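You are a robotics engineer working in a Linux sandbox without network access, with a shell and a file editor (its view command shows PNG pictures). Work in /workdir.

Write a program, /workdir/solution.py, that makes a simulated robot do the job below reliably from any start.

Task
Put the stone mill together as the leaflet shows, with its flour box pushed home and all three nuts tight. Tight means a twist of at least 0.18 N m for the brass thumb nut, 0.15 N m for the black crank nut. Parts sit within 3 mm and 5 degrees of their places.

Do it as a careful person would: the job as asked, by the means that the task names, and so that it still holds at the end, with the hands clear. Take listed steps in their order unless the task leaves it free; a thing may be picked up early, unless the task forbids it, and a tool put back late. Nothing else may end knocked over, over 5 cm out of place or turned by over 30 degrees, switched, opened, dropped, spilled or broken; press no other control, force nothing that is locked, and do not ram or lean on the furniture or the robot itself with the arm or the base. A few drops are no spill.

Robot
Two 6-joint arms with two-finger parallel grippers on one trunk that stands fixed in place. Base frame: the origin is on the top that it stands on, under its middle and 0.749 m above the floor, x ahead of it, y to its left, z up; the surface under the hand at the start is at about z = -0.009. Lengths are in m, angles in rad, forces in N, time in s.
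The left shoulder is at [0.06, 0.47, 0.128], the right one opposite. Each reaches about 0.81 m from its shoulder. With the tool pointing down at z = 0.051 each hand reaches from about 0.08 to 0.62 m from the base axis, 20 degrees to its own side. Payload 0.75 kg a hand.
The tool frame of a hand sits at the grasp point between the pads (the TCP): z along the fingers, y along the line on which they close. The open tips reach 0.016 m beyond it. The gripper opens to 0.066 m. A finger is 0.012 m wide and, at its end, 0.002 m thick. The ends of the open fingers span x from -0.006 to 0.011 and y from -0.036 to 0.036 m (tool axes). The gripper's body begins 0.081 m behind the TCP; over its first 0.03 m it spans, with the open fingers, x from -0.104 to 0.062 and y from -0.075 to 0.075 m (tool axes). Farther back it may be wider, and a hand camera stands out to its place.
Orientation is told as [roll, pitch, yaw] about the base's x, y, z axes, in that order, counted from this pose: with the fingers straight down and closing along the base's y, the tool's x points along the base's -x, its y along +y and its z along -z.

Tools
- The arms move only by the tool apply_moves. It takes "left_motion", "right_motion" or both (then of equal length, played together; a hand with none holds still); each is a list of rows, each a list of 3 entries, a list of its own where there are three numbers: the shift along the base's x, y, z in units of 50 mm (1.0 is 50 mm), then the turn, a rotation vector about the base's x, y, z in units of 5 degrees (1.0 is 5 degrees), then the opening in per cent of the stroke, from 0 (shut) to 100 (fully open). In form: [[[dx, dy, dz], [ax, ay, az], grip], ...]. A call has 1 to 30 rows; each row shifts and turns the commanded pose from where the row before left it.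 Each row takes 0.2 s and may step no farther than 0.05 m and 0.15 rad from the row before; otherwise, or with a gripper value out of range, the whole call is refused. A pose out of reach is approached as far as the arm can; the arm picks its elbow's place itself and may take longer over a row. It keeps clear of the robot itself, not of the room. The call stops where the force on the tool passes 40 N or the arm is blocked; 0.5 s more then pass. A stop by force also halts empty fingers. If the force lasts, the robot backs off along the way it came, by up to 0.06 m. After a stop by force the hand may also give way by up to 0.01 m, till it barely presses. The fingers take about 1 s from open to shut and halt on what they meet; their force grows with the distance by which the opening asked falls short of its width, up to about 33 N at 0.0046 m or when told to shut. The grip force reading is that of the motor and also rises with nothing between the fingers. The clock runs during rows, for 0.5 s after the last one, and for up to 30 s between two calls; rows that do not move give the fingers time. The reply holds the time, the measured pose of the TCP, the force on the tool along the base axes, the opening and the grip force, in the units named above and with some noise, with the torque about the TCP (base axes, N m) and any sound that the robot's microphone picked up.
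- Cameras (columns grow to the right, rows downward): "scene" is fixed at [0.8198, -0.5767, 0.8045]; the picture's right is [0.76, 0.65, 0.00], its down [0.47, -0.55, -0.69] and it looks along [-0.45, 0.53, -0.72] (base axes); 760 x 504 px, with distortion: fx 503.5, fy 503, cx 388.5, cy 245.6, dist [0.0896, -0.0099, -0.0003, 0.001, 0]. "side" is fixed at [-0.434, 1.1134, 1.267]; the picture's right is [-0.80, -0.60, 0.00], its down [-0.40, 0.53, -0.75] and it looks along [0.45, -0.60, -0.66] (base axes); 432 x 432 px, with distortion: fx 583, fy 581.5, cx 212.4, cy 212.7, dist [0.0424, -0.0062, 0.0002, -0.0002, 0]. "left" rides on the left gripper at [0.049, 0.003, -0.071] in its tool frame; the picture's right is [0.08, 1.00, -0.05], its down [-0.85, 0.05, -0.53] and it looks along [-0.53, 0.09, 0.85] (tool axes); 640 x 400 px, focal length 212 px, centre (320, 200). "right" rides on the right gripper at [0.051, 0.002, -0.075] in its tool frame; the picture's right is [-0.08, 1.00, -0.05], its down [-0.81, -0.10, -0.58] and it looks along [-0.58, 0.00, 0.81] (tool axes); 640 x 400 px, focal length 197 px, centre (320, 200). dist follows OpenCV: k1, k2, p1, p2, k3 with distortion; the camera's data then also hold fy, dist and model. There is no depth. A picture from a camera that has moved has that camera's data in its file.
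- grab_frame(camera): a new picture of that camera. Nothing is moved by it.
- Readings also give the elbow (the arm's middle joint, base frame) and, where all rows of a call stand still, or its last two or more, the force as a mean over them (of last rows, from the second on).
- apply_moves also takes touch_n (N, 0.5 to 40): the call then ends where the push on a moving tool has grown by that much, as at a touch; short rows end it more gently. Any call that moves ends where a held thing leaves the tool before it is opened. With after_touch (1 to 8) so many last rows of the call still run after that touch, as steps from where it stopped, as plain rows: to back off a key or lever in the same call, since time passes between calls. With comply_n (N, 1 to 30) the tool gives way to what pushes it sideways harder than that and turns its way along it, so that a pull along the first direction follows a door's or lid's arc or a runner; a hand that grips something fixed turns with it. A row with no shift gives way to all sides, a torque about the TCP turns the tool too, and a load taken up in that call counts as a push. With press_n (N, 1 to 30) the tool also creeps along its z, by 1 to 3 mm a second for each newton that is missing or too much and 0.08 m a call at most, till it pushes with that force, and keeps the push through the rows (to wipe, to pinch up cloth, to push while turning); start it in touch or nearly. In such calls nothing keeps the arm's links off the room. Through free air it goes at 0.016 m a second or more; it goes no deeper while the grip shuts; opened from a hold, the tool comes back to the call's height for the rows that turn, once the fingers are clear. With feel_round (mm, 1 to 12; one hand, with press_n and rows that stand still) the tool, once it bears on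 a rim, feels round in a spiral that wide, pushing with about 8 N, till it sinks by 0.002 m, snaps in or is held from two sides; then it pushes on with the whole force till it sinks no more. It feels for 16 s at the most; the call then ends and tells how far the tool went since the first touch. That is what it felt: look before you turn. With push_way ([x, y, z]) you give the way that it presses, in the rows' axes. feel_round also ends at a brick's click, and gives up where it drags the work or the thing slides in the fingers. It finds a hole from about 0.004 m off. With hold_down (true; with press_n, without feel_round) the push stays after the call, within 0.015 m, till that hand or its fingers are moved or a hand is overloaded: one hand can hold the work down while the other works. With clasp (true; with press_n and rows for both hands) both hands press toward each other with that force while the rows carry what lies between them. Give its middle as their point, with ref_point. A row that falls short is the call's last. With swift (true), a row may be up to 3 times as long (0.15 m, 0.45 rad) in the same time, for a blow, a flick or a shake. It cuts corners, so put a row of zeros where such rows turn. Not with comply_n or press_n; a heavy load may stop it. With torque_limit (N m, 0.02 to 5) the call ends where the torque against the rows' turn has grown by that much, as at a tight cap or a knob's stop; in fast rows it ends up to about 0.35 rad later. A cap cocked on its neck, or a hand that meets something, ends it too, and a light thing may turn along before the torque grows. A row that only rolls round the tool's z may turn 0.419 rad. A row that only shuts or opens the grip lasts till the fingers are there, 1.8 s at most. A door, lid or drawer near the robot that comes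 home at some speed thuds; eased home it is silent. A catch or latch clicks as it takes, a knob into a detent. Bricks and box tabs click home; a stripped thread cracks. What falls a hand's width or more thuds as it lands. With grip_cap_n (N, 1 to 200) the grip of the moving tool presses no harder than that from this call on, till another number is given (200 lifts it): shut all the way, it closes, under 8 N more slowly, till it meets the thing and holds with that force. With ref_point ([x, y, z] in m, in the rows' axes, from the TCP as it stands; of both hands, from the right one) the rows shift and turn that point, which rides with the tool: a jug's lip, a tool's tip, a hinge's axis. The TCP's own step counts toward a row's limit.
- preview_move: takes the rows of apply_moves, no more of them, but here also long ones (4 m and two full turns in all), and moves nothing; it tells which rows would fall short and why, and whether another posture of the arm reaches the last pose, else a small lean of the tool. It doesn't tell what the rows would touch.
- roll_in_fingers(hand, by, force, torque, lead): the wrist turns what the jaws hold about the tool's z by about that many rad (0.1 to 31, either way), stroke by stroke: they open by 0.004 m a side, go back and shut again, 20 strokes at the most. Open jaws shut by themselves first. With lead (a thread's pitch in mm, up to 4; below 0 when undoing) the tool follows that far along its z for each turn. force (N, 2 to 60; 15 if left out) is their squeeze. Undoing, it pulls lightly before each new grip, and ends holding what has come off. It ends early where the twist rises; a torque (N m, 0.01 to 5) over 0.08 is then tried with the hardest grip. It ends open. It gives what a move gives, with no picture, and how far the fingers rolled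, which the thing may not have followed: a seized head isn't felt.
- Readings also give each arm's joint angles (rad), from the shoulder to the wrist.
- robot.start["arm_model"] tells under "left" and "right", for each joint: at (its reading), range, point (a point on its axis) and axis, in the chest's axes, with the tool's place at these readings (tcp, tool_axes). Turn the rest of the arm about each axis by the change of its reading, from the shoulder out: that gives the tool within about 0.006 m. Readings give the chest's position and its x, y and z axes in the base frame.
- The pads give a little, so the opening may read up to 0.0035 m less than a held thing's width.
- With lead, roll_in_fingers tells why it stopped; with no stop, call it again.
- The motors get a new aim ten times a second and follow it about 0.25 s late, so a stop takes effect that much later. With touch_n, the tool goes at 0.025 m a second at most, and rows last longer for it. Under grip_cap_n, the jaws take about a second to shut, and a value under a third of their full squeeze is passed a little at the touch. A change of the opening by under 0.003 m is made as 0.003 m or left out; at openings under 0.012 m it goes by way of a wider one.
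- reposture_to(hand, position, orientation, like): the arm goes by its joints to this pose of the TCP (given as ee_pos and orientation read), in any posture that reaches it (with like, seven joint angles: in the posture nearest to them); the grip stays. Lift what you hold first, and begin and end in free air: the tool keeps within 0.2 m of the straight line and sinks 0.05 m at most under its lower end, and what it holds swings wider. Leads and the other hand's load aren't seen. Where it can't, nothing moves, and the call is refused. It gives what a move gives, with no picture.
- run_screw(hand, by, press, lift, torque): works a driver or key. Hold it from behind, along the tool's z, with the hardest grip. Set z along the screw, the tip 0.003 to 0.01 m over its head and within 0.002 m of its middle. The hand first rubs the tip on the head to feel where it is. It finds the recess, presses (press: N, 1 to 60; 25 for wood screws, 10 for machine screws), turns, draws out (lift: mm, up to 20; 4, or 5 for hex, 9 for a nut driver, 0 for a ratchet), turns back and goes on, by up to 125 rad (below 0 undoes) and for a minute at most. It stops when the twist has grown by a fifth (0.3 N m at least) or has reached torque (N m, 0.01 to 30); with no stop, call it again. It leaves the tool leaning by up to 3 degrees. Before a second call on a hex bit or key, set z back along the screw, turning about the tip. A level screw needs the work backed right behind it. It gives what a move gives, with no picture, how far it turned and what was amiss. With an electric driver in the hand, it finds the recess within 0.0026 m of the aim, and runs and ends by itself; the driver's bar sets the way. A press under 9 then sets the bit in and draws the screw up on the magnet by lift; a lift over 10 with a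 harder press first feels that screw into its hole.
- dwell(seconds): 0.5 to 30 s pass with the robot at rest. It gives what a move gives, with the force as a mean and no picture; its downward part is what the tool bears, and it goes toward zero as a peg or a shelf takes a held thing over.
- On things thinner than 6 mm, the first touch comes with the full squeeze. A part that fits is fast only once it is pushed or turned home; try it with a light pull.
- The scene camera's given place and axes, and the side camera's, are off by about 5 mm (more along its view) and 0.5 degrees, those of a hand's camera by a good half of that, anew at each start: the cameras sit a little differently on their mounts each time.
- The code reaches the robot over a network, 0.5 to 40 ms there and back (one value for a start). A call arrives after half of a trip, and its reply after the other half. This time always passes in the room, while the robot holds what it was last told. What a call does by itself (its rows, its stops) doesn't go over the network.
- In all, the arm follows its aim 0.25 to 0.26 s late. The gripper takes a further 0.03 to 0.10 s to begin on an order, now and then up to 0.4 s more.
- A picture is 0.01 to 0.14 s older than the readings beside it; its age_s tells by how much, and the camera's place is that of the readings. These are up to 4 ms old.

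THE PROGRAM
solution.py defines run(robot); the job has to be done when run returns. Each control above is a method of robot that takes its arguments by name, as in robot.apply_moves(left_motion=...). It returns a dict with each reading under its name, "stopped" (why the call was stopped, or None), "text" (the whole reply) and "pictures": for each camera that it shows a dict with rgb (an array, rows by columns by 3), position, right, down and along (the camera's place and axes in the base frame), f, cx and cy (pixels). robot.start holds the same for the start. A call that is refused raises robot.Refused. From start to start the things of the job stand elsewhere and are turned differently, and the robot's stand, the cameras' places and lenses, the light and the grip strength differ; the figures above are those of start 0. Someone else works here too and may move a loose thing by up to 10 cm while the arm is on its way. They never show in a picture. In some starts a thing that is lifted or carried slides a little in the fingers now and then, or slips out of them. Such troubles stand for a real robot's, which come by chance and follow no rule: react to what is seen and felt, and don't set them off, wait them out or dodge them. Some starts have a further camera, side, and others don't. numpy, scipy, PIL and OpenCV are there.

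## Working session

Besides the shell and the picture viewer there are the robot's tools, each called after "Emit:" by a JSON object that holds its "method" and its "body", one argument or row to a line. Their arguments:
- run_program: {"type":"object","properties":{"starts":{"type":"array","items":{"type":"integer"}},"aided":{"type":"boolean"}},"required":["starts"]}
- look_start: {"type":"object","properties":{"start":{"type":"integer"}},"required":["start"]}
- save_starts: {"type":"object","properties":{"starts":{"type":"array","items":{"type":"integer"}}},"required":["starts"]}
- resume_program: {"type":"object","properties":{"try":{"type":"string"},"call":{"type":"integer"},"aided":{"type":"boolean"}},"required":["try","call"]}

Start 0 reads:
t: 0.0
left_ee_pos: [0.2832, 0.063, 0.2831]
left_orientation: [0.014, 0.007, 0.0]
left_wrist_force: [-1.0, 2.4, -1.3]
left_ft_torque: [-0.04, -0.05, -0.02]
left_grip_width: 0.0661
left_finger_force: 0.1
left_joint angles: [1.068, 0.476, 0.0, 0.7, 0.0, 1.981, 1.066]
left_elbow: [0.1519, 0.3031, 0.3671]
right_ee_pos: [0.3178, -0.1585, 0.2839]
right_orientation: [-0.009, 0.007, 0.002]
right_wrist_force: [-1.1, -0.8, -0.8]
right_ft_torque: [0.03, -0.03, 0.0]
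right_grip_width: 0.0661
right_finger_force: 0.1
right_joint angles: [0.88, 0.192, 0.0, 1.134, 0.0, 1.827, 0.876]
right_elbow: [0.1341, -0.3811, 0.4109]
chest position: [0.0, -0.0001, 0.1279]
chest axes: [[1.0, 0.0002, 0.0], [-0.0002, 1.0, 0.0], [0.0, 0.0, 1.0]]
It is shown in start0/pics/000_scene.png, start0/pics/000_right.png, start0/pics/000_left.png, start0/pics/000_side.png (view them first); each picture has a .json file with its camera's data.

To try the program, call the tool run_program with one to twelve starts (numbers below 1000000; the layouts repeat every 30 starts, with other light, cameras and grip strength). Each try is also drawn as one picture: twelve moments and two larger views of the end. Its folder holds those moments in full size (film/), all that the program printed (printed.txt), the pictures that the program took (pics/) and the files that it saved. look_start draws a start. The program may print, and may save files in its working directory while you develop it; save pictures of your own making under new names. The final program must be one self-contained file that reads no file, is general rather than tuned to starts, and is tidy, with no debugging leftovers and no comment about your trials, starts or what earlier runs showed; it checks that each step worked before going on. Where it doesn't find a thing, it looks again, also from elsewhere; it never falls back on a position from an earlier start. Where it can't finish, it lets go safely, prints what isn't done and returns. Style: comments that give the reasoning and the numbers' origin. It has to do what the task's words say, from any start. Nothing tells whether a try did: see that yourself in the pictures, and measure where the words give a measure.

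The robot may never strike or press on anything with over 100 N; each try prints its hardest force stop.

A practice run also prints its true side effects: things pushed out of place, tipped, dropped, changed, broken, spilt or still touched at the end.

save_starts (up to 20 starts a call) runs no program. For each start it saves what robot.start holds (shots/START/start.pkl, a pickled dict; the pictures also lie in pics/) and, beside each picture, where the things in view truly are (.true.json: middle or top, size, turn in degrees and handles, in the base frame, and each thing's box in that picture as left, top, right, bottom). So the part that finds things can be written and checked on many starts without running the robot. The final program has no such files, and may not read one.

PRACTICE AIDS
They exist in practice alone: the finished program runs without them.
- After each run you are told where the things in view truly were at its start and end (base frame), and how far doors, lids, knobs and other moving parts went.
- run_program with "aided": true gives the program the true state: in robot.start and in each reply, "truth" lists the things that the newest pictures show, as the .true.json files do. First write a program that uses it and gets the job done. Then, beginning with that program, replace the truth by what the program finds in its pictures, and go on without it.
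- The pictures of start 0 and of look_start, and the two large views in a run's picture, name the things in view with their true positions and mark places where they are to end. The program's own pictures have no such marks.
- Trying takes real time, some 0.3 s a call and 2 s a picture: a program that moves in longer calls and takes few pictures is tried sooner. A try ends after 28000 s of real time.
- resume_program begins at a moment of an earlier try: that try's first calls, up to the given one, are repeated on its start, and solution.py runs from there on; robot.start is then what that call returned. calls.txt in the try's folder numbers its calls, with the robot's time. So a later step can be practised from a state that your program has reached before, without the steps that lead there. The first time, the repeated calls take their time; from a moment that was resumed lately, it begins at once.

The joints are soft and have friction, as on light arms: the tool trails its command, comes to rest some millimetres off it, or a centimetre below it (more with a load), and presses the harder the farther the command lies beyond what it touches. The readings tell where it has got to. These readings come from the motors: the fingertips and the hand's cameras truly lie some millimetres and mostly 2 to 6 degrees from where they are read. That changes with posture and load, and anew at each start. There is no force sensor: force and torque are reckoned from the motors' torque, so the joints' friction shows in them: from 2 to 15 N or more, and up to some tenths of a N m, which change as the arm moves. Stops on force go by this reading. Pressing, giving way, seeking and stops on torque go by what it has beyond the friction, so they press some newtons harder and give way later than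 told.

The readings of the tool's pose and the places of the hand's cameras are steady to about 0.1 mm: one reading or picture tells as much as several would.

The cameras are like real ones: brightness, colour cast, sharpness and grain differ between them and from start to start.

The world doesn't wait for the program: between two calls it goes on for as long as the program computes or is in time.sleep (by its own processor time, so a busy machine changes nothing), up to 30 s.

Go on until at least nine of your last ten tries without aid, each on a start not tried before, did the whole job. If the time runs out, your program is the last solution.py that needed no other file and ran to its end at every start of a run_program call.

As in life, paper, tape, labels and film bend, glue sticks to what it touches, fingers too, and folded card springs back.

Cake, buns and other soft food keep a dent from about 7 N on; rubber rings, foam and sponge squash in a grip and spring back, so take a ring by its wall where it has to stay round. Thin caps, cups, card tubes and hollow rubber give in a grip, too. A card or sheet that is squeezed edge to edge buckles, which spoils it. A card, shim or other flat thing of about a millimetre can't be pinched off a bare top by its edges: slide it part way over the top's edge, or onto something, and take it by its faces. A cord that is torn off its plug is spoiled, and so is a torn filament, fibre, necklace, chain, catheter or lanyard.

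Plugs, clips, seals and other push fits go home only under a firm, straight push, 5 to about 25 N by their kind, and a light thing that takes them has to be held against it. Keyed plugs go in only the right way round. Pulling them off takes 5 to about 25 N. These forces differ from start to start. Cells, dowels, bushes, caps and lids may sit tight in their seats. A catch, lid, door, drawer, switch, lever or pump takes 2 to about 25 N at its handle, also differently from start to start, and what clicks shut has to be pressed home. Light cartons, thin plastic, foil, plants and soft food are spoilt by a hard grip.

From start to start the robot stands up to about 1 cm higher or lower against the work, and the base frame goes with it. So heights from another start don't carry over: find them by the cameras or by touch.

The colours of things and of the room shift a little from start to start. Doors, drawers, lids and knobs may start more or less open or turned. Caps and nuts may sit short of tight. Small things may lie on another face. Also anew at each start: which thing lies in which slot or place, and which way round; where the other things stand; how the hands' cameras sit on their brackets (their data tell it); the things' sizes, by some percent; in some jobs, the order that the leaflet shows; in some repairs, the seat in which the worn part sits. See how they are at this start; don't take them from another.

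```bash
cd /workdir; ls -laR . | head -50; for f in start0/pics/*.json; do echo $f; cat $f; echo; done; nproc; free -g; python3 -c "import cv2, scipy, numpy; print(cv2.__version__, scipy.__version__, numpy.__version__)"; pip list 2>/dev/null
```

```text
.:
total 16
drwxr-xr-x  4 agent agent 4096 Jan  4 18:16 .
drwxr-xr-x 22 root  root  4096 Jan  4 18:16 ..
drwxr-xr-x  2 agent agent 4096 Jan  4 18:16 pics
drwxr-xr-x  3 agent agent 4096 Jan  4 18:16 start0

./pics:
total 8
drwxr-xr-x 2 agent agent 4096 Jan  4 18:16 .
drwxr-xr-x 4 agent agent 4096 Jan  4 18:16 ..

./start0:
total 12
drwxr-xr-x 3 agent agent 4096 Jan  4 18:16 .
drwxr-xr-x 4 agent agent 4096 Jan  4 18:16 ..
drwxr-xr-x 2 agent agent 4096 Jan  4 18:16 pics

./start0/pics:
total 1624
drwxr-xr-x 2 agent agent   4096 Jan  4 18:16 .
drwxr-xr-x 3 agent agent   4096 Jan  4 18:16 ..
-rw-r--r-- 1 agent agent    198 Jan  1  1970 000_left.json
-rw-r--r-- 1 agent agent 399889 Jan  1  1970 000_left.png
-rw-r--r-- 1 agent agent    199 Jan  1  1970 000_right.json
-rw-r--r-- 1 agent agent 392488 Jan  1  1970 000_right.png
-rw-r--r-- 1 agent agent    276 Jan  1  1970 000_scene.json
-rw-r--r-- 1 agent agent 549765 Jan  1  1970 000_scene.png
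-rw-r--r-- 1 agent agent    276 Jan  1  1970 000_side.json
-rw-r--r-- 1 agent agent 289652 Jan  1  1970 000_side.png
start0/pics/000_left.json
{"position": [0.2358, 0.0654, 0.3554], "right": [-0.0842, 0.9945, 0.0628], "down": [0.8485, 0.0385, 0.5276], "along": [0.5223, 0.0977, -0.8472], "f": 211.9, "cx": 320.0, "cy": 200.0, "age_s": 0.021}
start0/pics/000_right.json
{"position": [0.2669, -0.1546, 0.3589], "right": [0.0781, 0.996, 0.0434], "down": [0.8136, -0.0889, 0.5746], "along": [0.5762, -0.0095, -0.8173], "f": 196.8, "cx": 320.0, "cy": 200.0, "age_s": 0.016}
start0/pics/000_scene.json
{"position": [0.8198, -0.5767, 0.8045], "right": [0.7583, 0.6519, 0.0], "down": [0.4699, -0.5466, -0.6931], "along": [-0.4518, 0.5256, -0.7208], "f": 503.5, "cx": 388.5, "cy": 245.6, "fy": 503.0, "dist": [0.0896, -0.0099, -0.0003, 0.001, 0], "model": "radial", "age_s": 0.108}
start0/pics/000_side.json
{"position": [-0.434, 1.1134, 1.267], "right": [-0.7998, -0.6003, 0.0], "down": [-0.399, 0.5316, -0.7471], "along": [0.4485, -0.5975, -0.6647], "f": 583.0, "cx": 212.4, "cy": 212.7, "fy": 581.5, "dist": [0.0424, -0.0062, 0.0002, -0.0002, 0], "model": "radial", "age_s": 0.107}
2
               total        used        free      shared  buff/cache   available
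Mem:               3           0           3           0           0           3
Swap:              0           0           0
4.12.0 1.16.1 2.3.5
```

View /workdir/start0/pics/000_scene.png

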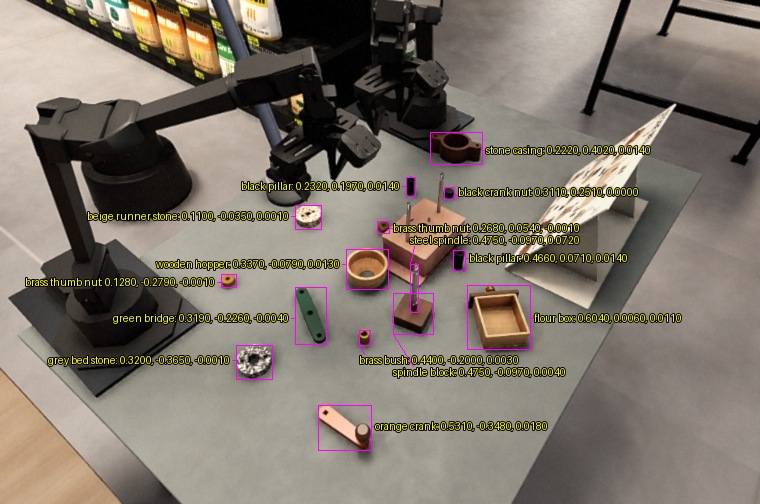

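View /workdir/start0/pics/000_right.png

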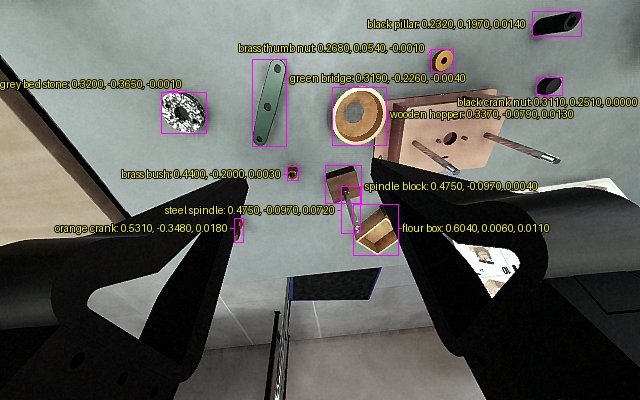

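View /workdir/start0/pics/000_left.png

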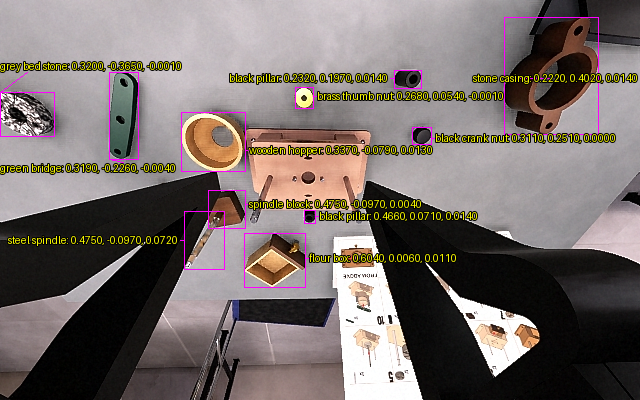

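View /workdir/start0/pics/000_side.png

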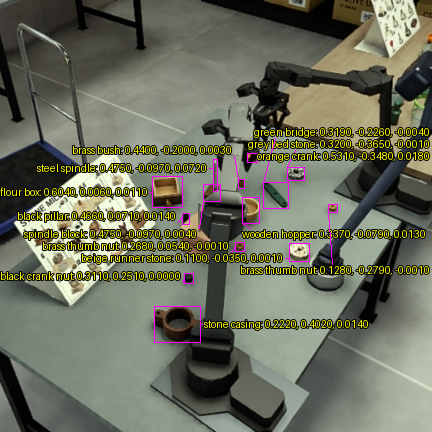

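Emit:
{"method": "save_starts", "body": {
  "starts": [0,1,2,3,4,5,6,7,8,9,10,11,12,13,14,15,16,17,18,19]
}}

```text
shots/0: start.pkl, pics/000_scene.true.json, pics/000_right.true.json, pics/000_left.true.json, pics/000_side.true.json
shots/1: start.pkl, pics/000_scene.true.json, pics/000_right.true.json, pics/000_left.true.json, pics/000_side.true.json
shots/2: start.pkl, pics/000_scene.true.json, pics/000_right.true.json, pics/000_left.true.json, pics/000_side.true.json
shots/3: start.pkl, pics/000_scene.true.json, pics/000_right.true.json, pics/000_left.true.json, pics/000_side.true.json
shots/4: start.pkl, pics/000_scene.true.json, pics/000_right.true.json, pics/000_left.true.json, pics/000_side.true.json
shots/5: start.pkl, pics/000_scene.true.json, pics/000_right.true.json, pics/000_left.true.json, pics/000_side.true.json
shots/6: start.pkl, pics/000_scene.true.json, pics/000_right.true.json, pics/000_left.true.json, pics/000_side.true.json
shots/7: start.pkl, pics/000_scene.true.json, pics/000_right.true.json, pics/000_left.true.json, pics/000_side.true.json
shots/8: start.pkl, pics/000_scene.true.json, pics/000_right.true.json, pics/000_left.true.json, pics/000_side.true.json
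shots/9: start.pkl, pics/000_scene.true.json, pics/000_right.true.json, pics/000_left.true.json, pics/000_side.true.json
shots/10: start.pkl, pics/000_scene.true.json, pics/000_right.true.json, pics/000_left.true.json, pics/000_side.true.json
shots/11: start.pkl, pics/000_scene.true.json, pics/000_right.true.json, pics/000_left.true.json, pics/000_side.true.json
shots/12: start.pkl, pics/000_scene.true.json, pics/000_right.true.json, pics/000_left.true.json, pics/000_side.true.json
shots/13: start.pkl, pics/000_scene.true.json, pics/000_right.true.json, pics/000_left.true.json, pics/000_side.true.json
shots/14: start.pkl, pics/000_scene.true.json, pics/000_right.true.json, pics/000_left.true.json, pics/000_side.true.json
shots/15: start.pkl, pics/000_scene.true.json, pics/000_right.true.json, pics/000_left.true.json, pics/000_side.true.json
shots/16: start.pkl, pics/000_scene.true.json, pics/000_right.true.json, pics/000_left.true.json, pics/000_side.true.json
shots/17: start.pkl, pics/000_scene.true.json, pics/000_right.true.json, pics/000_left.true.json, pics/000_side.true.json
shots/18: start.pkl, pics/000_scene.true.json, pics/000_right.true.json, pics/000_left.true.json, pics/000_side.true.json
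shots/19: start.pkl, pics/000_scene.true.json, pics/000_right.true.json, pics/000_left.true.json, pics/000_side.true.json
```

```bash
cd /workdir; ls -R shots | head -60; cat shots/0/pics/*scene.true.json
```

```text
shots:
0
1
10
11
12
13
14
15
16
17
18
19
2
3
4
5
6
7
8
9

shots/0:
pics
start.pkl

shots/0/pics:
000_left.json
000_left.png
000_left.true.json
000_right.json
000_right.png
000_right.true.json
000_scene.json
000_scene.png
000_scene.true.json
000_side.json
000_side.png
000_side.true.json

shots/1:
pics
start.pkl

shots/1/pics:
000_left.json
000_left.png
000_left.true.json
000_right.json
000_right.png
000_right.true.json
000_scene.json
000_scene.png
000_scene.true.json
000_side.json
000_side.png
000_side.true.json

shots/10:
pics
{"time_s": 0.0, "things": [{"name": "flour box", "centre": [0.604, 0.006, 0.011], "size": [0.097, 0.126, 0.041], "yaw": -133.0, "tilt": 0, "foot_top_z": [-0.009, 0.032], "box": [467, 285, 530, 349]}, {"name": "brass bush", "centre": [0.44, -0.2, 0.003], "size": [0.021, 0.021, 0.025], "yaw": 37.0, "tilt": 0, "foot_top_z": [-0.009, 0.016], "box": [359, 330, 370, 345]}, {"name": "grey bed stone", "centre": [0.32, -0.365, -0.001], "size": [0.06, 0.06, 0.017], "yaw": 54.0, "tilt": 0, "foot_top_z": [-0.009, 0.007], "box": [236, 345, 272, 379]}, {"name": "steel spindle", "centre": [0.475, -0.097, 0.072], "size": [0.011, 0.011, 0.153], "yaw": -111.0, "tilt": 0, "foot_top_z": [-0.005, 0.148], "box": [410, 264, 418, 312]}, {"name": "beige runner stone", "centre": [0.11, -0.035, 0.001], "size": [0.06, 0.06, 0.02], "yaw": 163.0, "tilt": 0, "foot_top_z": [-0.009, 0.01], "box": [295, 205, 321, 229]}, {"name": "stone casing", "centre": [0.222, 0.402, 0.014], "size": [0.14, 0.082, 0.045], "yaw": 19.0, "tilt": 0, "foot_top_z": [-0.009, 0.036], "box":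 [430, 132, 482, 164]}, {"name": "wooden hopper", "centre": [0.337, -0.079, 0.013], "size": [0.087, 0.087, 0.044], "yaw": -36.0, "tilt": 0, "foot_top_z": [-0.009, 0.035], "box": [346, 249, 388, 289]}, {"name": "black pillar", "centre": [0.466, 0.071, 0.014], "size": [0.021, 0.021, 0.045], "yaw": 143.0, "tilt": 0, "foot_top_z": [-0.009, 0.036], "box": [453, 250, 465, 271]}, {"name": "black pillar", "centre": [0.232, 0.197, 0.014], "size": [0.021, 0.021, 0.045], "yaw": 14.0, "tilt": 0, "foot_top_z": [-0.009, 0.036], "box": [406, 177, 415, 196]}, {"name": "green bridge", "centre": [0.319, -0.226, -0.004], "size": [0.14, 0.029, 0.01], "yaw": 154.0, "tilt": 0, "foot_top_z": [-0.009, 0.001], "box": [295, 287, 326, 344]}, {"name": "orange crank", "centre": [0.531, -0.348, 0.018], "size": [0.105, 0.025, 0.054], "yaw": 5.0, "tilt": 0, "foot_top_z": [-0.009, 0.044], "box": [318, 405, 371, 450]}, {"name": "brass thumb nut", "centre": [0.128, -0.279, -0.001], "size": [0.027, 0.027, 0.015], "yaw": -39.0, "tilt": 0, "foot_top_z": [-0.009, 0.006], "box": [221, 274, 236, 287]}, {"name": "brass thumb nut", "centre": [0.268, 0.054, -0.001], "size": [0.027, 0.027, 0.015], "yaw": -40.0, "tilt": 0, "foot_top_z": [-0.009, 0.006], "box": [377, 221, 389, 233]}, {"name": "black crank nut", "centre": [0.311, 0.251, 0.0], "size": [0.026, 0.026, 0.019], "yaw": 162.0, "tilt": 0, "foot_top_z": [-0.009, 0.01], "box": [444, 187, 454, 199]}, {"name": "spindle block", "centre": [0.475, -0.097, 0.004], "size": [0.062, 0.062, 0.027], "yaw": -75.0, "tilt": 0, "foot_top_z": [-0.009, 0.018], "box": [393, 293, 433, 334]}]}
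```

```bash
cd /workdir; python3 -c "
import pickle
d=pickle.load(open('shots/0/start.pkl','rb'))
for k,v in d.items():
    if k=='pictures':
        for c,p in v.items(): print(c,{a:(b.shape if a=='rgb' else b) for a,b in p.items()})
    else: print(k,':',v)
"; python3 --version; python3 -c "help('modules')" 2>/dev/null | tail -90; which gcc g++ cc clang
```

```text
stopped : None
text : t: 0.0
left_ee_pos: [0.2832, 0.063, 0.2831]
left_orientation: [0.014, 0.007, 0.0]
left_wrist_force: [-1.0, 2.4, -1.3]
left_ft_torque: [-0.04, -0.05, -0.02]
left_grip_width: 0.0661
left_finger_force: 0.1
left_joint angles: [1.068, 0.476, 0.0, 0.7, 0.0, 1.981, 1.066]
left_elbow: [0.1519, 0.3031, 0.3671]
right_ee_pos: [0.3178, -0.1585, 0.2839]
right_orientation: [-0.009, 0.007, 0.002]
right_wrist_force: [-1.1, -0.8, -0.8]
right_ft_torque: [0.03, -0.03, 0.0]
right_grip_width: 0.0661
right_finger_force: 0.1
right_joint angles: [0.88, 0.192, 0.0, 1.134, 0.0, 1.827, 0.876]
right_elbow: [0.1341, -0.3811, 0.4109]
chest position: [0.0, -0.0001, 0.1279]
chest axes: [[1.0, 0.0002, 0.0], [-0.0002, 1.0, 0.0], [0.0, 0.0, 1.0]]
t : 0.0
left_ee_pos : [0.2832, 0.063, 0.2831]
left_orientation : [0.014, 0.007, 0.0]
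left_wrist_force : [-1.0, 2.4, -1.3]
left_ft_torque : [-0.04, -0.05, -0.02]
left_grip_width : 0.0661
left_finger_force : 0.1
left_joint angles : [1.068, 0.476, 0.0, 0.7, 0.0, 1.981, 1.066]
left_elbow : [0.1519, 0.3031, 0.3671]
right_ee_pos : [0.3178, -0.1585, 0.2839]
right_orientation : [-0.009, 0.007, 0.002]
right_wrist_force : [-1.1, -0.8, -0.8]
right_ft_torque : [0.03, -0.03, 0.0]
right_grip_width : 0.0661
right_finger_force : 0.1
right_joint angles : [0.88, 0.192, 0.0, 1.134, 0.0, 1.827, 0.876]
right_elbow : [0.1341, -0.3811, 0.4109]
chest position : [0.0, -0.0001, 0.1279]
chest axes : [[1.0, 0.0002, 0.0], [-0.0002, 1.0, 0.0], [0.0, 0.0, 1.0]]
scene {'position': array([ 0.8198, -0.5767,  0.8045]), 'right': array([0.7583, 0.6519, 0.    ]), 'down': array([ 0.4699, -0.5466, -0.6931]), 'along': array([-0.4518,  0.5256, -0.7208]), 'f': 503.5, 'cx': 388.5, 'cy': 245.6, 'fy': 503.0, 'dist': array([ 0.0896, -0.0099, -0.0003,  0.001 ,  0.    ]), 'model': 'radial', 'age_s': 0.108, 'rgb': (504, 760, 3)}
right {'position': array([ 0.2669, -0.1546,  0.3589]), 'right': array([0.0781, 0.996 , 0.0434]), 'down': array([ 0.8136, -0.0889,  0.5746]), 'along': array([ 0.5762, -0.0095, -0.8173]), 'f': 196.8, 'cx': 320.0, 'cy': 200.0, 'age_s': 0.016, 'rgb': (400, 640, 3)}
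left {'position': array([0.2358, 0.0654, 0.3554]), 'right': array([-0.0842,  0.9945,  0.0628]), 'down': array([0.8485, 0.0385, 0.5276]), 'along': array([ 0.5223,  0.0977, -0.8472]), 'f': 211.9, 'cx': 320.0, 'cy': 200.0, 'age_s': 0.021, 'rgb': (400, 640, 3)}
side {'position': array([-0.434 ,  1.1134,  1.267 ]), 'right': array([-0.7998, -0.6003,  0.    ]), 'down': array([-0.399 ,  0.5316, -0.7471]), 'along': array([ 0.4485, -0.5975, -0.6647]), 'f': 583.0, 'cx': 212.4, 'cy': 212.7, 'fy': 581.5, 'dist': array([ 0.0424, -0.0062,  0.0002, -0.0002,  0.    ]), 'model': 'radial', 'age_s': 0.107, 'rgb': (432, 432, 3)}
arm_model : {'left': {'at': [1.06884, 0.4763, 0.0, 0.69935, 0.00035, 1.98165, 1.06709], 'range': [[-3.05433, 3.05433], [-1.81514, 1.22173], [0.0, 0.0], [0.03491, 3.10669], [-3.05433, 3.05433], [-1.8326, 2.19911], [-3.05433, 3.05433]], 'point': [[0.06, 0.47, -0.048], [0.06, 0.47, 0.0], [0.06, 0.47, 0.0], [0.1516, 0.303, 0.2394], [0.2405, 0.1412, 0.3163], [0.2849, 0.0603, 0.3548], [0.284, 0.0617, 0.2501]], 'axis': [[0.0, 0.0, -1.0], [0.8766, 0.4812, 0.0], [0.0, 0.0, 0.0], [0.8766, 0.4812, 0.0], [-0.4441, 0.8091, -0.3849], [0.8767, 0.481, -0.0003], [0.0078, -0.0136, 0.9999]], 'slides': [False, False, False, False, False, False, False], 'tcp': [0.2834, 0.063, 0.1551], 'tool_axes': [[-1.0, 0.001, 0.007], [0.0011, 0.9999, 0.0136], [-0.007, 0.0136, -0.9999]]}, 'right': {'at': [0.8793, 0.19146, 0.0, 1.13516, 0.0007, 1.82701, 0.87633], 'range': [[-3.05433, 3.05433], [-1.81514, 1.22173], [0.0, 0.0], [0.03491, 3.10669], [-3.05433, 3.05433], [-1.8326, 2.19911], [-3.05433, 3.05433]], 'point': [[0.06, -0.47, -0.048], [0.06, -0.47, 0.0], [0.06, -0.47, 0.0], [0.1337, -0.381, 0.2832], [0.2574, -0.2315, 0.3316], [0.3193, -0.1568, 0.3558], [0.3185, -0.1577, 0.251]], 'axis': [[0.0, 0.0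, 1.0], [-0.7703, 0.6377, 0.0], [0.0, 0.0, 0.0], [-0.7703, 0.6377, 0.0], [0.6188, 0.7474, 0.2418], [-0.7704, 0.6376, 0.0007], [-0.0081, -0.0088, -0.9999]], 'slides': [False, False, False, False, False, False, False], 'tcp': [0.3178, -0.1585, 0.156], 'tool_axes': [[-1.0, -0.0024, 0.0074], [-0.0024, 1.0, -0.0087], [-0.0073, -0.0088, -0.9999]]}}
Python 3.13.15

Please wait a moment while I gather a list of all available modules...

OpenGL              _stat               fcntl               readline
PIL                 _statistics         filecmp             reprlib
__future__          _string             fileinput           resource
__hello__           _strptime           fnmatch             rlcompleter
__phello__          _struct             fractions           robot_link
_abc                _suggestions        fsspec              runpy
_aix_support        _symtable           ftplib              sched
_android_support    _sysconfig          functools           scipy
_apple_support      _sysconfigdata__linux_x86_64-linux-gnu gc                  secrets
_ast                _testbuffer         genericpath         select
_asyncio            _testcapi           getopt              selectors
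_bisect             _testclinic         getpass             shelve
_blake2             _testclinic_limited gettext             shlex
_bz2                _testexternalinspection glfw                shutil
_codecs             _testimportmultiple glob                signal
_codecs_cn          _testinternalcapi   graphlib            site
_codecs_hk          _testlimitedcapi    grp                 smtplib
_codecs_iso2022     _testmultiphase     gzip                socket
_codecs_jp          _testsinglephase    hashlib             socketserver
_codecs_kr          _thread             heapq               sqlite3
_codecs_tw          _threading_local    hmac                sre_compile
_collections        _tokenize           html                sre_constants
_collections_abc    _tracemalloc        http                sre_parse
_colorize           _typing             idlelib             ssl
_compat_pickle      _uuid               imaplib             stat
_compression        _warnings           importlib           statistics
_contextvars        _weakref            importlib_resources string
_csv                _weakrefset         inspect             stringprep
_ctypes             _xxtestfuzz         io                  struct
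_ctypes_test        _zoneinfo           ipaddress           subprocess
_curses             abc                 itertools           symtable
_curses_panel       absl                json                sys
_datetime           antigravity         keyword             sysconfig
_dbm                argparse            linecache           syslog
_decimal            array               locale              tabnanny
_elementtree        ast                 logging             tarfile
_functools          asyncio             lzma                tempfile
_gdbm               atexit              mailbox             termios
_hashlib            base64              marshal             test
_heapq              bdb                 math                textwrap
_imp                binascii            mimetypes           this
_interpchannels     bisect              mmap                threading
_interpqueues       builtins            modulefinder        time
_interpreters       bz2                 mujoco              timeit
_io                 cProfile            multiprocessing     tkinter
_ios_support        calendar            netrc               token
_json               cmath               ntpath              tokenize
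_locale             cmd                 nturl2path          tomllib
_lsprof             code                numbers             trace
_lzma               codecs              numpy               traceback
_markupbase         codeop              opcode              tracemalloc
_md5                collections         operator            tty
_multibytecodec     colorsys            optparse            turtle
_multiprocessing    compileall          os                  turtledemo
_opcode             concurrent          pathlib             types
_opcode_metadata    configparser        pdb                 typing
_operator           contextlib          pickle              typing_extensions
_osx_support        contextvars         pickletools         unicodedata
_pickle             copy                pkgutil             unittest
_posixshmem         copyreg             platform            urllib
_posixsubprocess    csv                 plistlib            uuid
_py_abc             ctypes              poplib              venv
_pydatetime         curses              posix               warnings
_pydecimal          cv2                 posixpath           wave
_pyio               dataclasses         pprint              weakref
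_pylong             datetime            profile             webbrowser
_pyrepl             dbm                 pstats              wsgiref
_queue              decimal             pty                 xml
_random             difflib             pwd                 xmlrpc
_sha1               dis                 py_compile          xxlimited
_sha2               doctest             pyclbr              xxlimited_35
_sha3               email               pydoc               xxsubtype
_signal             encodings           pydoc_data          zipapp
_sitebuiltins       ensurepip           pyexpat             zipfile
_socket             enum                queue               zipimport
_sqlite3            errno               quopri              zipp
_sre                etils               random              zlib
_ssl                faulthandler        re                  zoneinfo

Enter any module name to get more help.  Or, type "modules spam" to search
for modules whose name or summary contain the string "spam".
which: no gcc in (/usr/local/sbin:/usr/local/bin:/usr/sbin:/usr/bin:/sbin:/bin)
which: no g++ in (/usr/local/sbin:/usr/local/bin:/usr/sbin:/usr/bin:/sbin:/bin)
which: no cc in (/usr/local/sbin:/usr/local/bin:/usr/sbin:/usr/bin:/sbin:/bin)
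which: no clang in (/usr/local/sbin:/usr/local/bin:/usr/sbin:/usr/bin:/sbin:/bin)
```

Emit:
{"method": "save_starts", "body": {
  "starts": [20,21,22,23,24,25,26,27,28,29]
}}

```text
shots/20: start.pkl, pics/000_scene.true.json, pics/000_right.true.json, pics/000_left.true.json, pics/000_side.true.json
shots/21: start.pkl, pics/000_scene.true.json, pics/000_right.true.json, pics/000_left.true.json, pics/000_side.true.json
shots/22: start.pkl, pics/000_scene.true.json, pics/000_right.true.json, pics/000_left.true.json, pics/000_side.true.json
shots/23: start.pkl, pics/000_scene.true.json, pics/000_right.true.json, pics/000_left.true.json, pics/000_side.true.json
shots/24: start.pkl, pics/000_scene.true.json, pics/000_right.true.json, pics/000_left.true.json, pics/000_side.true.json
shots/25: start.pkl, pics/000_scene.true.json, pics/000_right.true.json, pics/000_left.true.json, pics/000_side.true.json
shots/26: start.pkl, pics/000_scene.true.json, pics/000_right.true.json, pics/000_left.true.json, pics/000_side.true.json
shots/27: start.pkl, pics/000_scene.true.json, pics/000_right.true.json, pics/000_left.true.json, pics/000_side.true.json
shots/28: start.pkl, pics/000_scene.true.json, pics/000_right.true.json, pics/000_left.true.json, pics/000_side.true.json
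shots/29: start.pkl, pics/000_scene.true.json, pics/000_right.true.json, pics/000_left.true.json, pics/000_side.true.json
```

```bash
cd /workdir; mkdir -p dev view; cat > dev/tab.py <<'E'
import json,glob,sys
for s in range(30):
    th={}
    for f in glob.glob(f'shots/{s}/pics/*.true.json'):
        for t in json.load(open(f))['things']:
            th[(t['name'],tuple(t['centre']))]=t
    print('start',s)
    for k in sorted(th):
        t=th[k]
        print('   ',t['name'],t['centre'],t['size'],t['yaw'],t['tilt'],t['foot_top_z'],{a:b for a,b in t.items() if a not in('name','centre','size','yaw','tilt','foot_top_z','box')})
E
python3 dev/tab.py > dev/tab.txt; head -70 dev/tab.txt; cut -d'[' -f1 dev/tab.txt | sort | uniq -c | sort -rn | head -20
python3 - <<'E'
from PIL import Image
for k in range(2):
    W=Image.new('RGB',(760*2,504*3))
    for i in range(6):
        W.paste(Image.open(f'/workdir/shots/{k*6+i}/pics/000_scene.png'),((i%2)*760,(i//2)*504))
    W.save(f'/workdir/view/m{k}.png')
E
```

```text
start 0
    beige runner stone [0.11, -0.035, 0.001] [0.06, 0.06, 0.02] 163.0 0 [-0.009, 0.01] {}
    black crank nut [0.311, 0.251, 0.0] [0.026, 0.026, 0.019] 162.0 0 [-0.009, 0.01] {}
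    black pillar [0.232, 0.197, 0.014] [0.021, 0.021, 0.045] 14.0 0 [-0.009, 0.036] {}
    black pillar [0.466, 0.071, 0.014] [0.021, 0.021, 0.045] 143.0 0 [-0.009, 0.036] {}
    brass bush [0.44, -0.2, 0.003] [0.021, 0.021, 0.025] 37.0 0 [-0.009, 0.016] {}
    brass thumb nut [0.128, -0.279, -0.001] [0.027, 0.027, 0.015] -39.0 0 [-0.009, 0.006] {}
    brass thumb nut [0.268, 0.054, -0.001] [0.027, 0.027, 0.015] -40.0 0 [-0.009, 0.006] {}
    flour box [0.604, 0.006, 0.011] [0.097, 0.126, 0.041] -133.0 0 [-0.009, 0.032] {}
    green bridge [0.319, -0.226, -0.004] [0.14, 0.029, 0.01] 154.0 0 [-0.009, 0.001] {}
    grey bed stone [0.32, -0.365, -0.001] [0.06, 0.06, 0.017] 54.0 0 [-0.009, 0.007] {}
    orange crank [0.531, -0.348, 0.018] [0.105, 0.025, 0.054] 5.0 0 [-0.009, 0.044] {}
    spindle block [0.475, -0.097, 0.004] [0.062, 0.062, 0.027] -75.0 0 [-0.009, 0.018] {}
    steel spindle [0.475, -0.097, 0.072] [0.011, 0.011, 0.153] -111.0 0 [-0.005, 0.148] {}
    stone casing [0.222, 0.402, 0.014] [0.14, 0.082, 0.045] 19.0 0 [-0.009, 0.036] {}
    wooden hopper [0.337, -0.079, 0.013] [0.087, 0.087, 0.044] -36.0 0 [-0.009, 0.035] {}
start 1
    beige runner stone [0.101, -0.01, 0.002] [0.057, 0.057, 0.019] 150.0 0 [-0.007, 0.012] {}
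    black crank nut [0.09, -0.082, 0.002] [0.025, 0.025, 0.018] 3.0 0 [-0.007, 0.011] {}
    black pillar [0.476, 0.233, 0.015] [0.02, 0.02, 0.043] -161.0 0 [-0.007, 0.036] {}
    black pillar [0.513, -0.11, 0.015] [0.02, 0.02, 0.043] -109.0 0 [-0.007, 0.036] {}
    brass bush [0.217, -0.004, 0.005] [0.02, 0.02, 0.024] 60.0 0 [-0.007, 0.016] {}
    brass thumb nut [0.269, -0.109, 0.0] [0.026, 0.026, 0.015] 14.0 0 [-0.007, 0.008] {}
    brass thumb nut [0.485, -0.034, 0.0] [0.026, 0.026, 0.015] -34.0 0 [-0.007, 0.008] {}
    flour box [0.409, 0.12, 0.013] [0.092, 0.12, 0.039] 83.0 0 [-0.007, 0.032] {}
    green bridge [0.383, -0.398, -0.002] [0.133, 0.027, 0.01] -62.0 0 [-0.007, 0.003] {}
    grey bed stone [0.227, -0.242, 0.001] [0.057, 0.057, 0.016] -4.0 0 [-0.007, 0.009] {}
    orange crank [0.23, -0.175, 0.018] [0.1, 0.024, 0.051] 165.0 0 [-0.007, 0.044] {}
    steel spindle [0.575, -0.165, 0.07] [0.01, 0.01, 0.146] -97.0 0 [-0.003, 0.143] {}
    stone casing [0.133, 0.229, 0.015] [0.133, 0.078, 0.043] 119.0 0 [-0.007, 0.036] {}
    wooden hopper [0.117, -0.3, 0.014] [0.082, 0.082, 0.042] 29.0 0 [-0.007, 0.035] {}
start 2
    beige runner stone [0.246, -0.031, 0.005] [0.056, 0.056, 0.018] 67.0 0 [-0.004, 0.014] {}
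    black crank nut [0.246, -0.493, 0.005] [0.025, 0.025, 0.018] 174.0 0 [-0.004, 0.014] {}
    black pillar [0.36, 0.308, 0.017] [0.019, 0.019, 0.043] 130.0 0 [-0.004, 0.039] {}
    black pillar [0.444, 0.09, 0.017] [0.019, 0.019, 0.043] 168.0 0 [-0.004, 0.039] {}
    brass bush [0.299, 0.053, 0.008] [0.019, 0.019, 0.023] -144.0 0 [-0.004, 0.019] {}
    brass thumb nut [0.239, -0.155, 0.003] [0.026, 0.026, 0.015] 10.0 0 [-0.004, 0.01] {}
    brass thumb nut [0.43, -0.468, 0.003] [0.026, 0.026, 0.015] 170.0 0 [-0.004, 0.01] {}
    flour box [0.402, 0.196, 0.015] [0.091, 0.119, 0.039] 17.0 0 [-0.004, 0.035] {}
    green bridge [0.293, -0.322, 0.001] [0.131, 0.027, 0.01] 30.0 0 [-0.004, 0.006] {}
    grey bed stone [0.141, -0.046, 0.004] [0.056, 0.056, 0.015] 80.0 0 [-0.004, 0.011] {}
    leaflet [0.609, 0.192, 0.123] [0.402, 0.184, 0.254] -90.0 0 [-0.004, 0.25] {}
    orange crank [0.152, -0.608, 0.021] [0.099, 0.023, 0.05] 78.0 0 [-0.004, 0.046] {}
    spindle block [0.453, -0.29, 0.009] [0.058, 0.058, 0.025] -104.0 0 [-0.004, 0.021] {}
    steel spindle [0.453, -0.29, 0.072] [0.01, 0.01, 0.144] -166.0 0 [0.0, 0.144] {}
    stone casing [0.198, 0.24, 0.017] [0.131, 0.077, 0.043] -132.0 0 [-0.004, 0.039] {}
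    wooden hopper [0.506, -0.138, 0.017] [0.081, 0.081, 0.042] -69.0 0 [-0.004, 0.038] {}
start 3
    beige runner stone [0.22, -0.05, 0.003] [0.055, 0.055, 0.018] 1.0 0 [-0.006, 0.012] {}
    black crank nut [0.261, -0.253, 0.003] [0.024, 0.024, 0.018] 0.0 0 [-0.006, 0.012] {}
    black pillar [0.261, 0.037, 0.015] [0.019, 0.019, 0.042] -173.0 0 [-0.006, 0.036] {}
    black pillar [0.509, 0.15, 0.015] [0.019, 0.019, 0.042] 30.0 0 [-0.006, 0.036] {}
    brass bush [0.488, 0.026, 0.006] [0.019, 0.019, 0.023] 71.0 0 [-0.006, 0.017] {}
    brass thumb nut [0.21, -0.146, 0.002] [0.025, 0.025, 0.014] -96.0 0 [-0.006, 0.009] {}
    brass thumb nut [0.324, 0.318, 0.002] [0.025, 0.025, 0.014] -72.0 0 [-0.006, 0.009] {}
    flour box [0.401, 0.184, 0.013] [0.089, 0.116, 0.038] 66.0 0 [-0.006, 0.032] {}
    green bridge [0.619, -0.071, -0.001] [0.129, 0.027, 0.009] -76.0 0 [-0.006, 0.004] {}
    grey bed stone [0.226, -0.416, 0.002] [0.055, 0.055, 0.015] -54.0 0 [-0.006, 0.01] {}
    leaflet [0.641, 0.246, 0.129] [0.426, 0.195, 0.269] -86.0 0 [-0.006, 0.263] {}
    orange crank [0.323, -0.193, 0.019] [0.097, 0.023, 0.049] 97.0 0 [-0.006, 0.044] {}
    spindle block [0.462, -0.164, 0.007] [0.057, 0.057, 0.025] -74.0 0 [-0.006, 0.019] {}
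    steel spindle [0.462, -0.164, 0.069] [0.01, 0.01, 0.141] 110.0 0 [-0.002, 0.139] {}
    stone casing [0.466, -0.269, 0.015] [0.129, 0.075, 0.042] -106.0 0 [-0.006, 0.036] {}
    wooden hopper [0.256, 0.156, 0.015] [0.08, 0.08, 0.041] -136.0 0 [-0.006, 0.035] {}
start 4
    beige runner stone [0.091, 0.222, 0.009] [0.061, 0.061, 0.02] -149.0 0 [-0.001, 0.019] {}
    black crank nut [0.132, 0.293, 0.009] [0.027, 0.027, 0.019] 81.0 0 [-0.001, 0.019] {}
    black pillar [0.249, 0.258, 0.022] [0.021, 0.021, 0.046] 59.0 0 [-0.001, 0.045] {}
    black pillar [0.391, 0.45, 0.022] [0.021, 0.021, 0.046] 123.0 0 [-0.001, 0.045] {}
     60     brass thumb nut 
     60     black pillar 
     30     wooden hopper 
     30     stone casing 
     30     steel spindle 
     30     orange crank 
     30     grey bed stone 
     30     green bridge 
     30     flour box 
     30     brass bush 
     30     black crank nut 
     30     beige runner stone 
     28     spindle block 
     15     leaflet 
      1 start 9
      1 start 8
      1 start 7
      1 start 6
      1 start 5
      1 start 4
```

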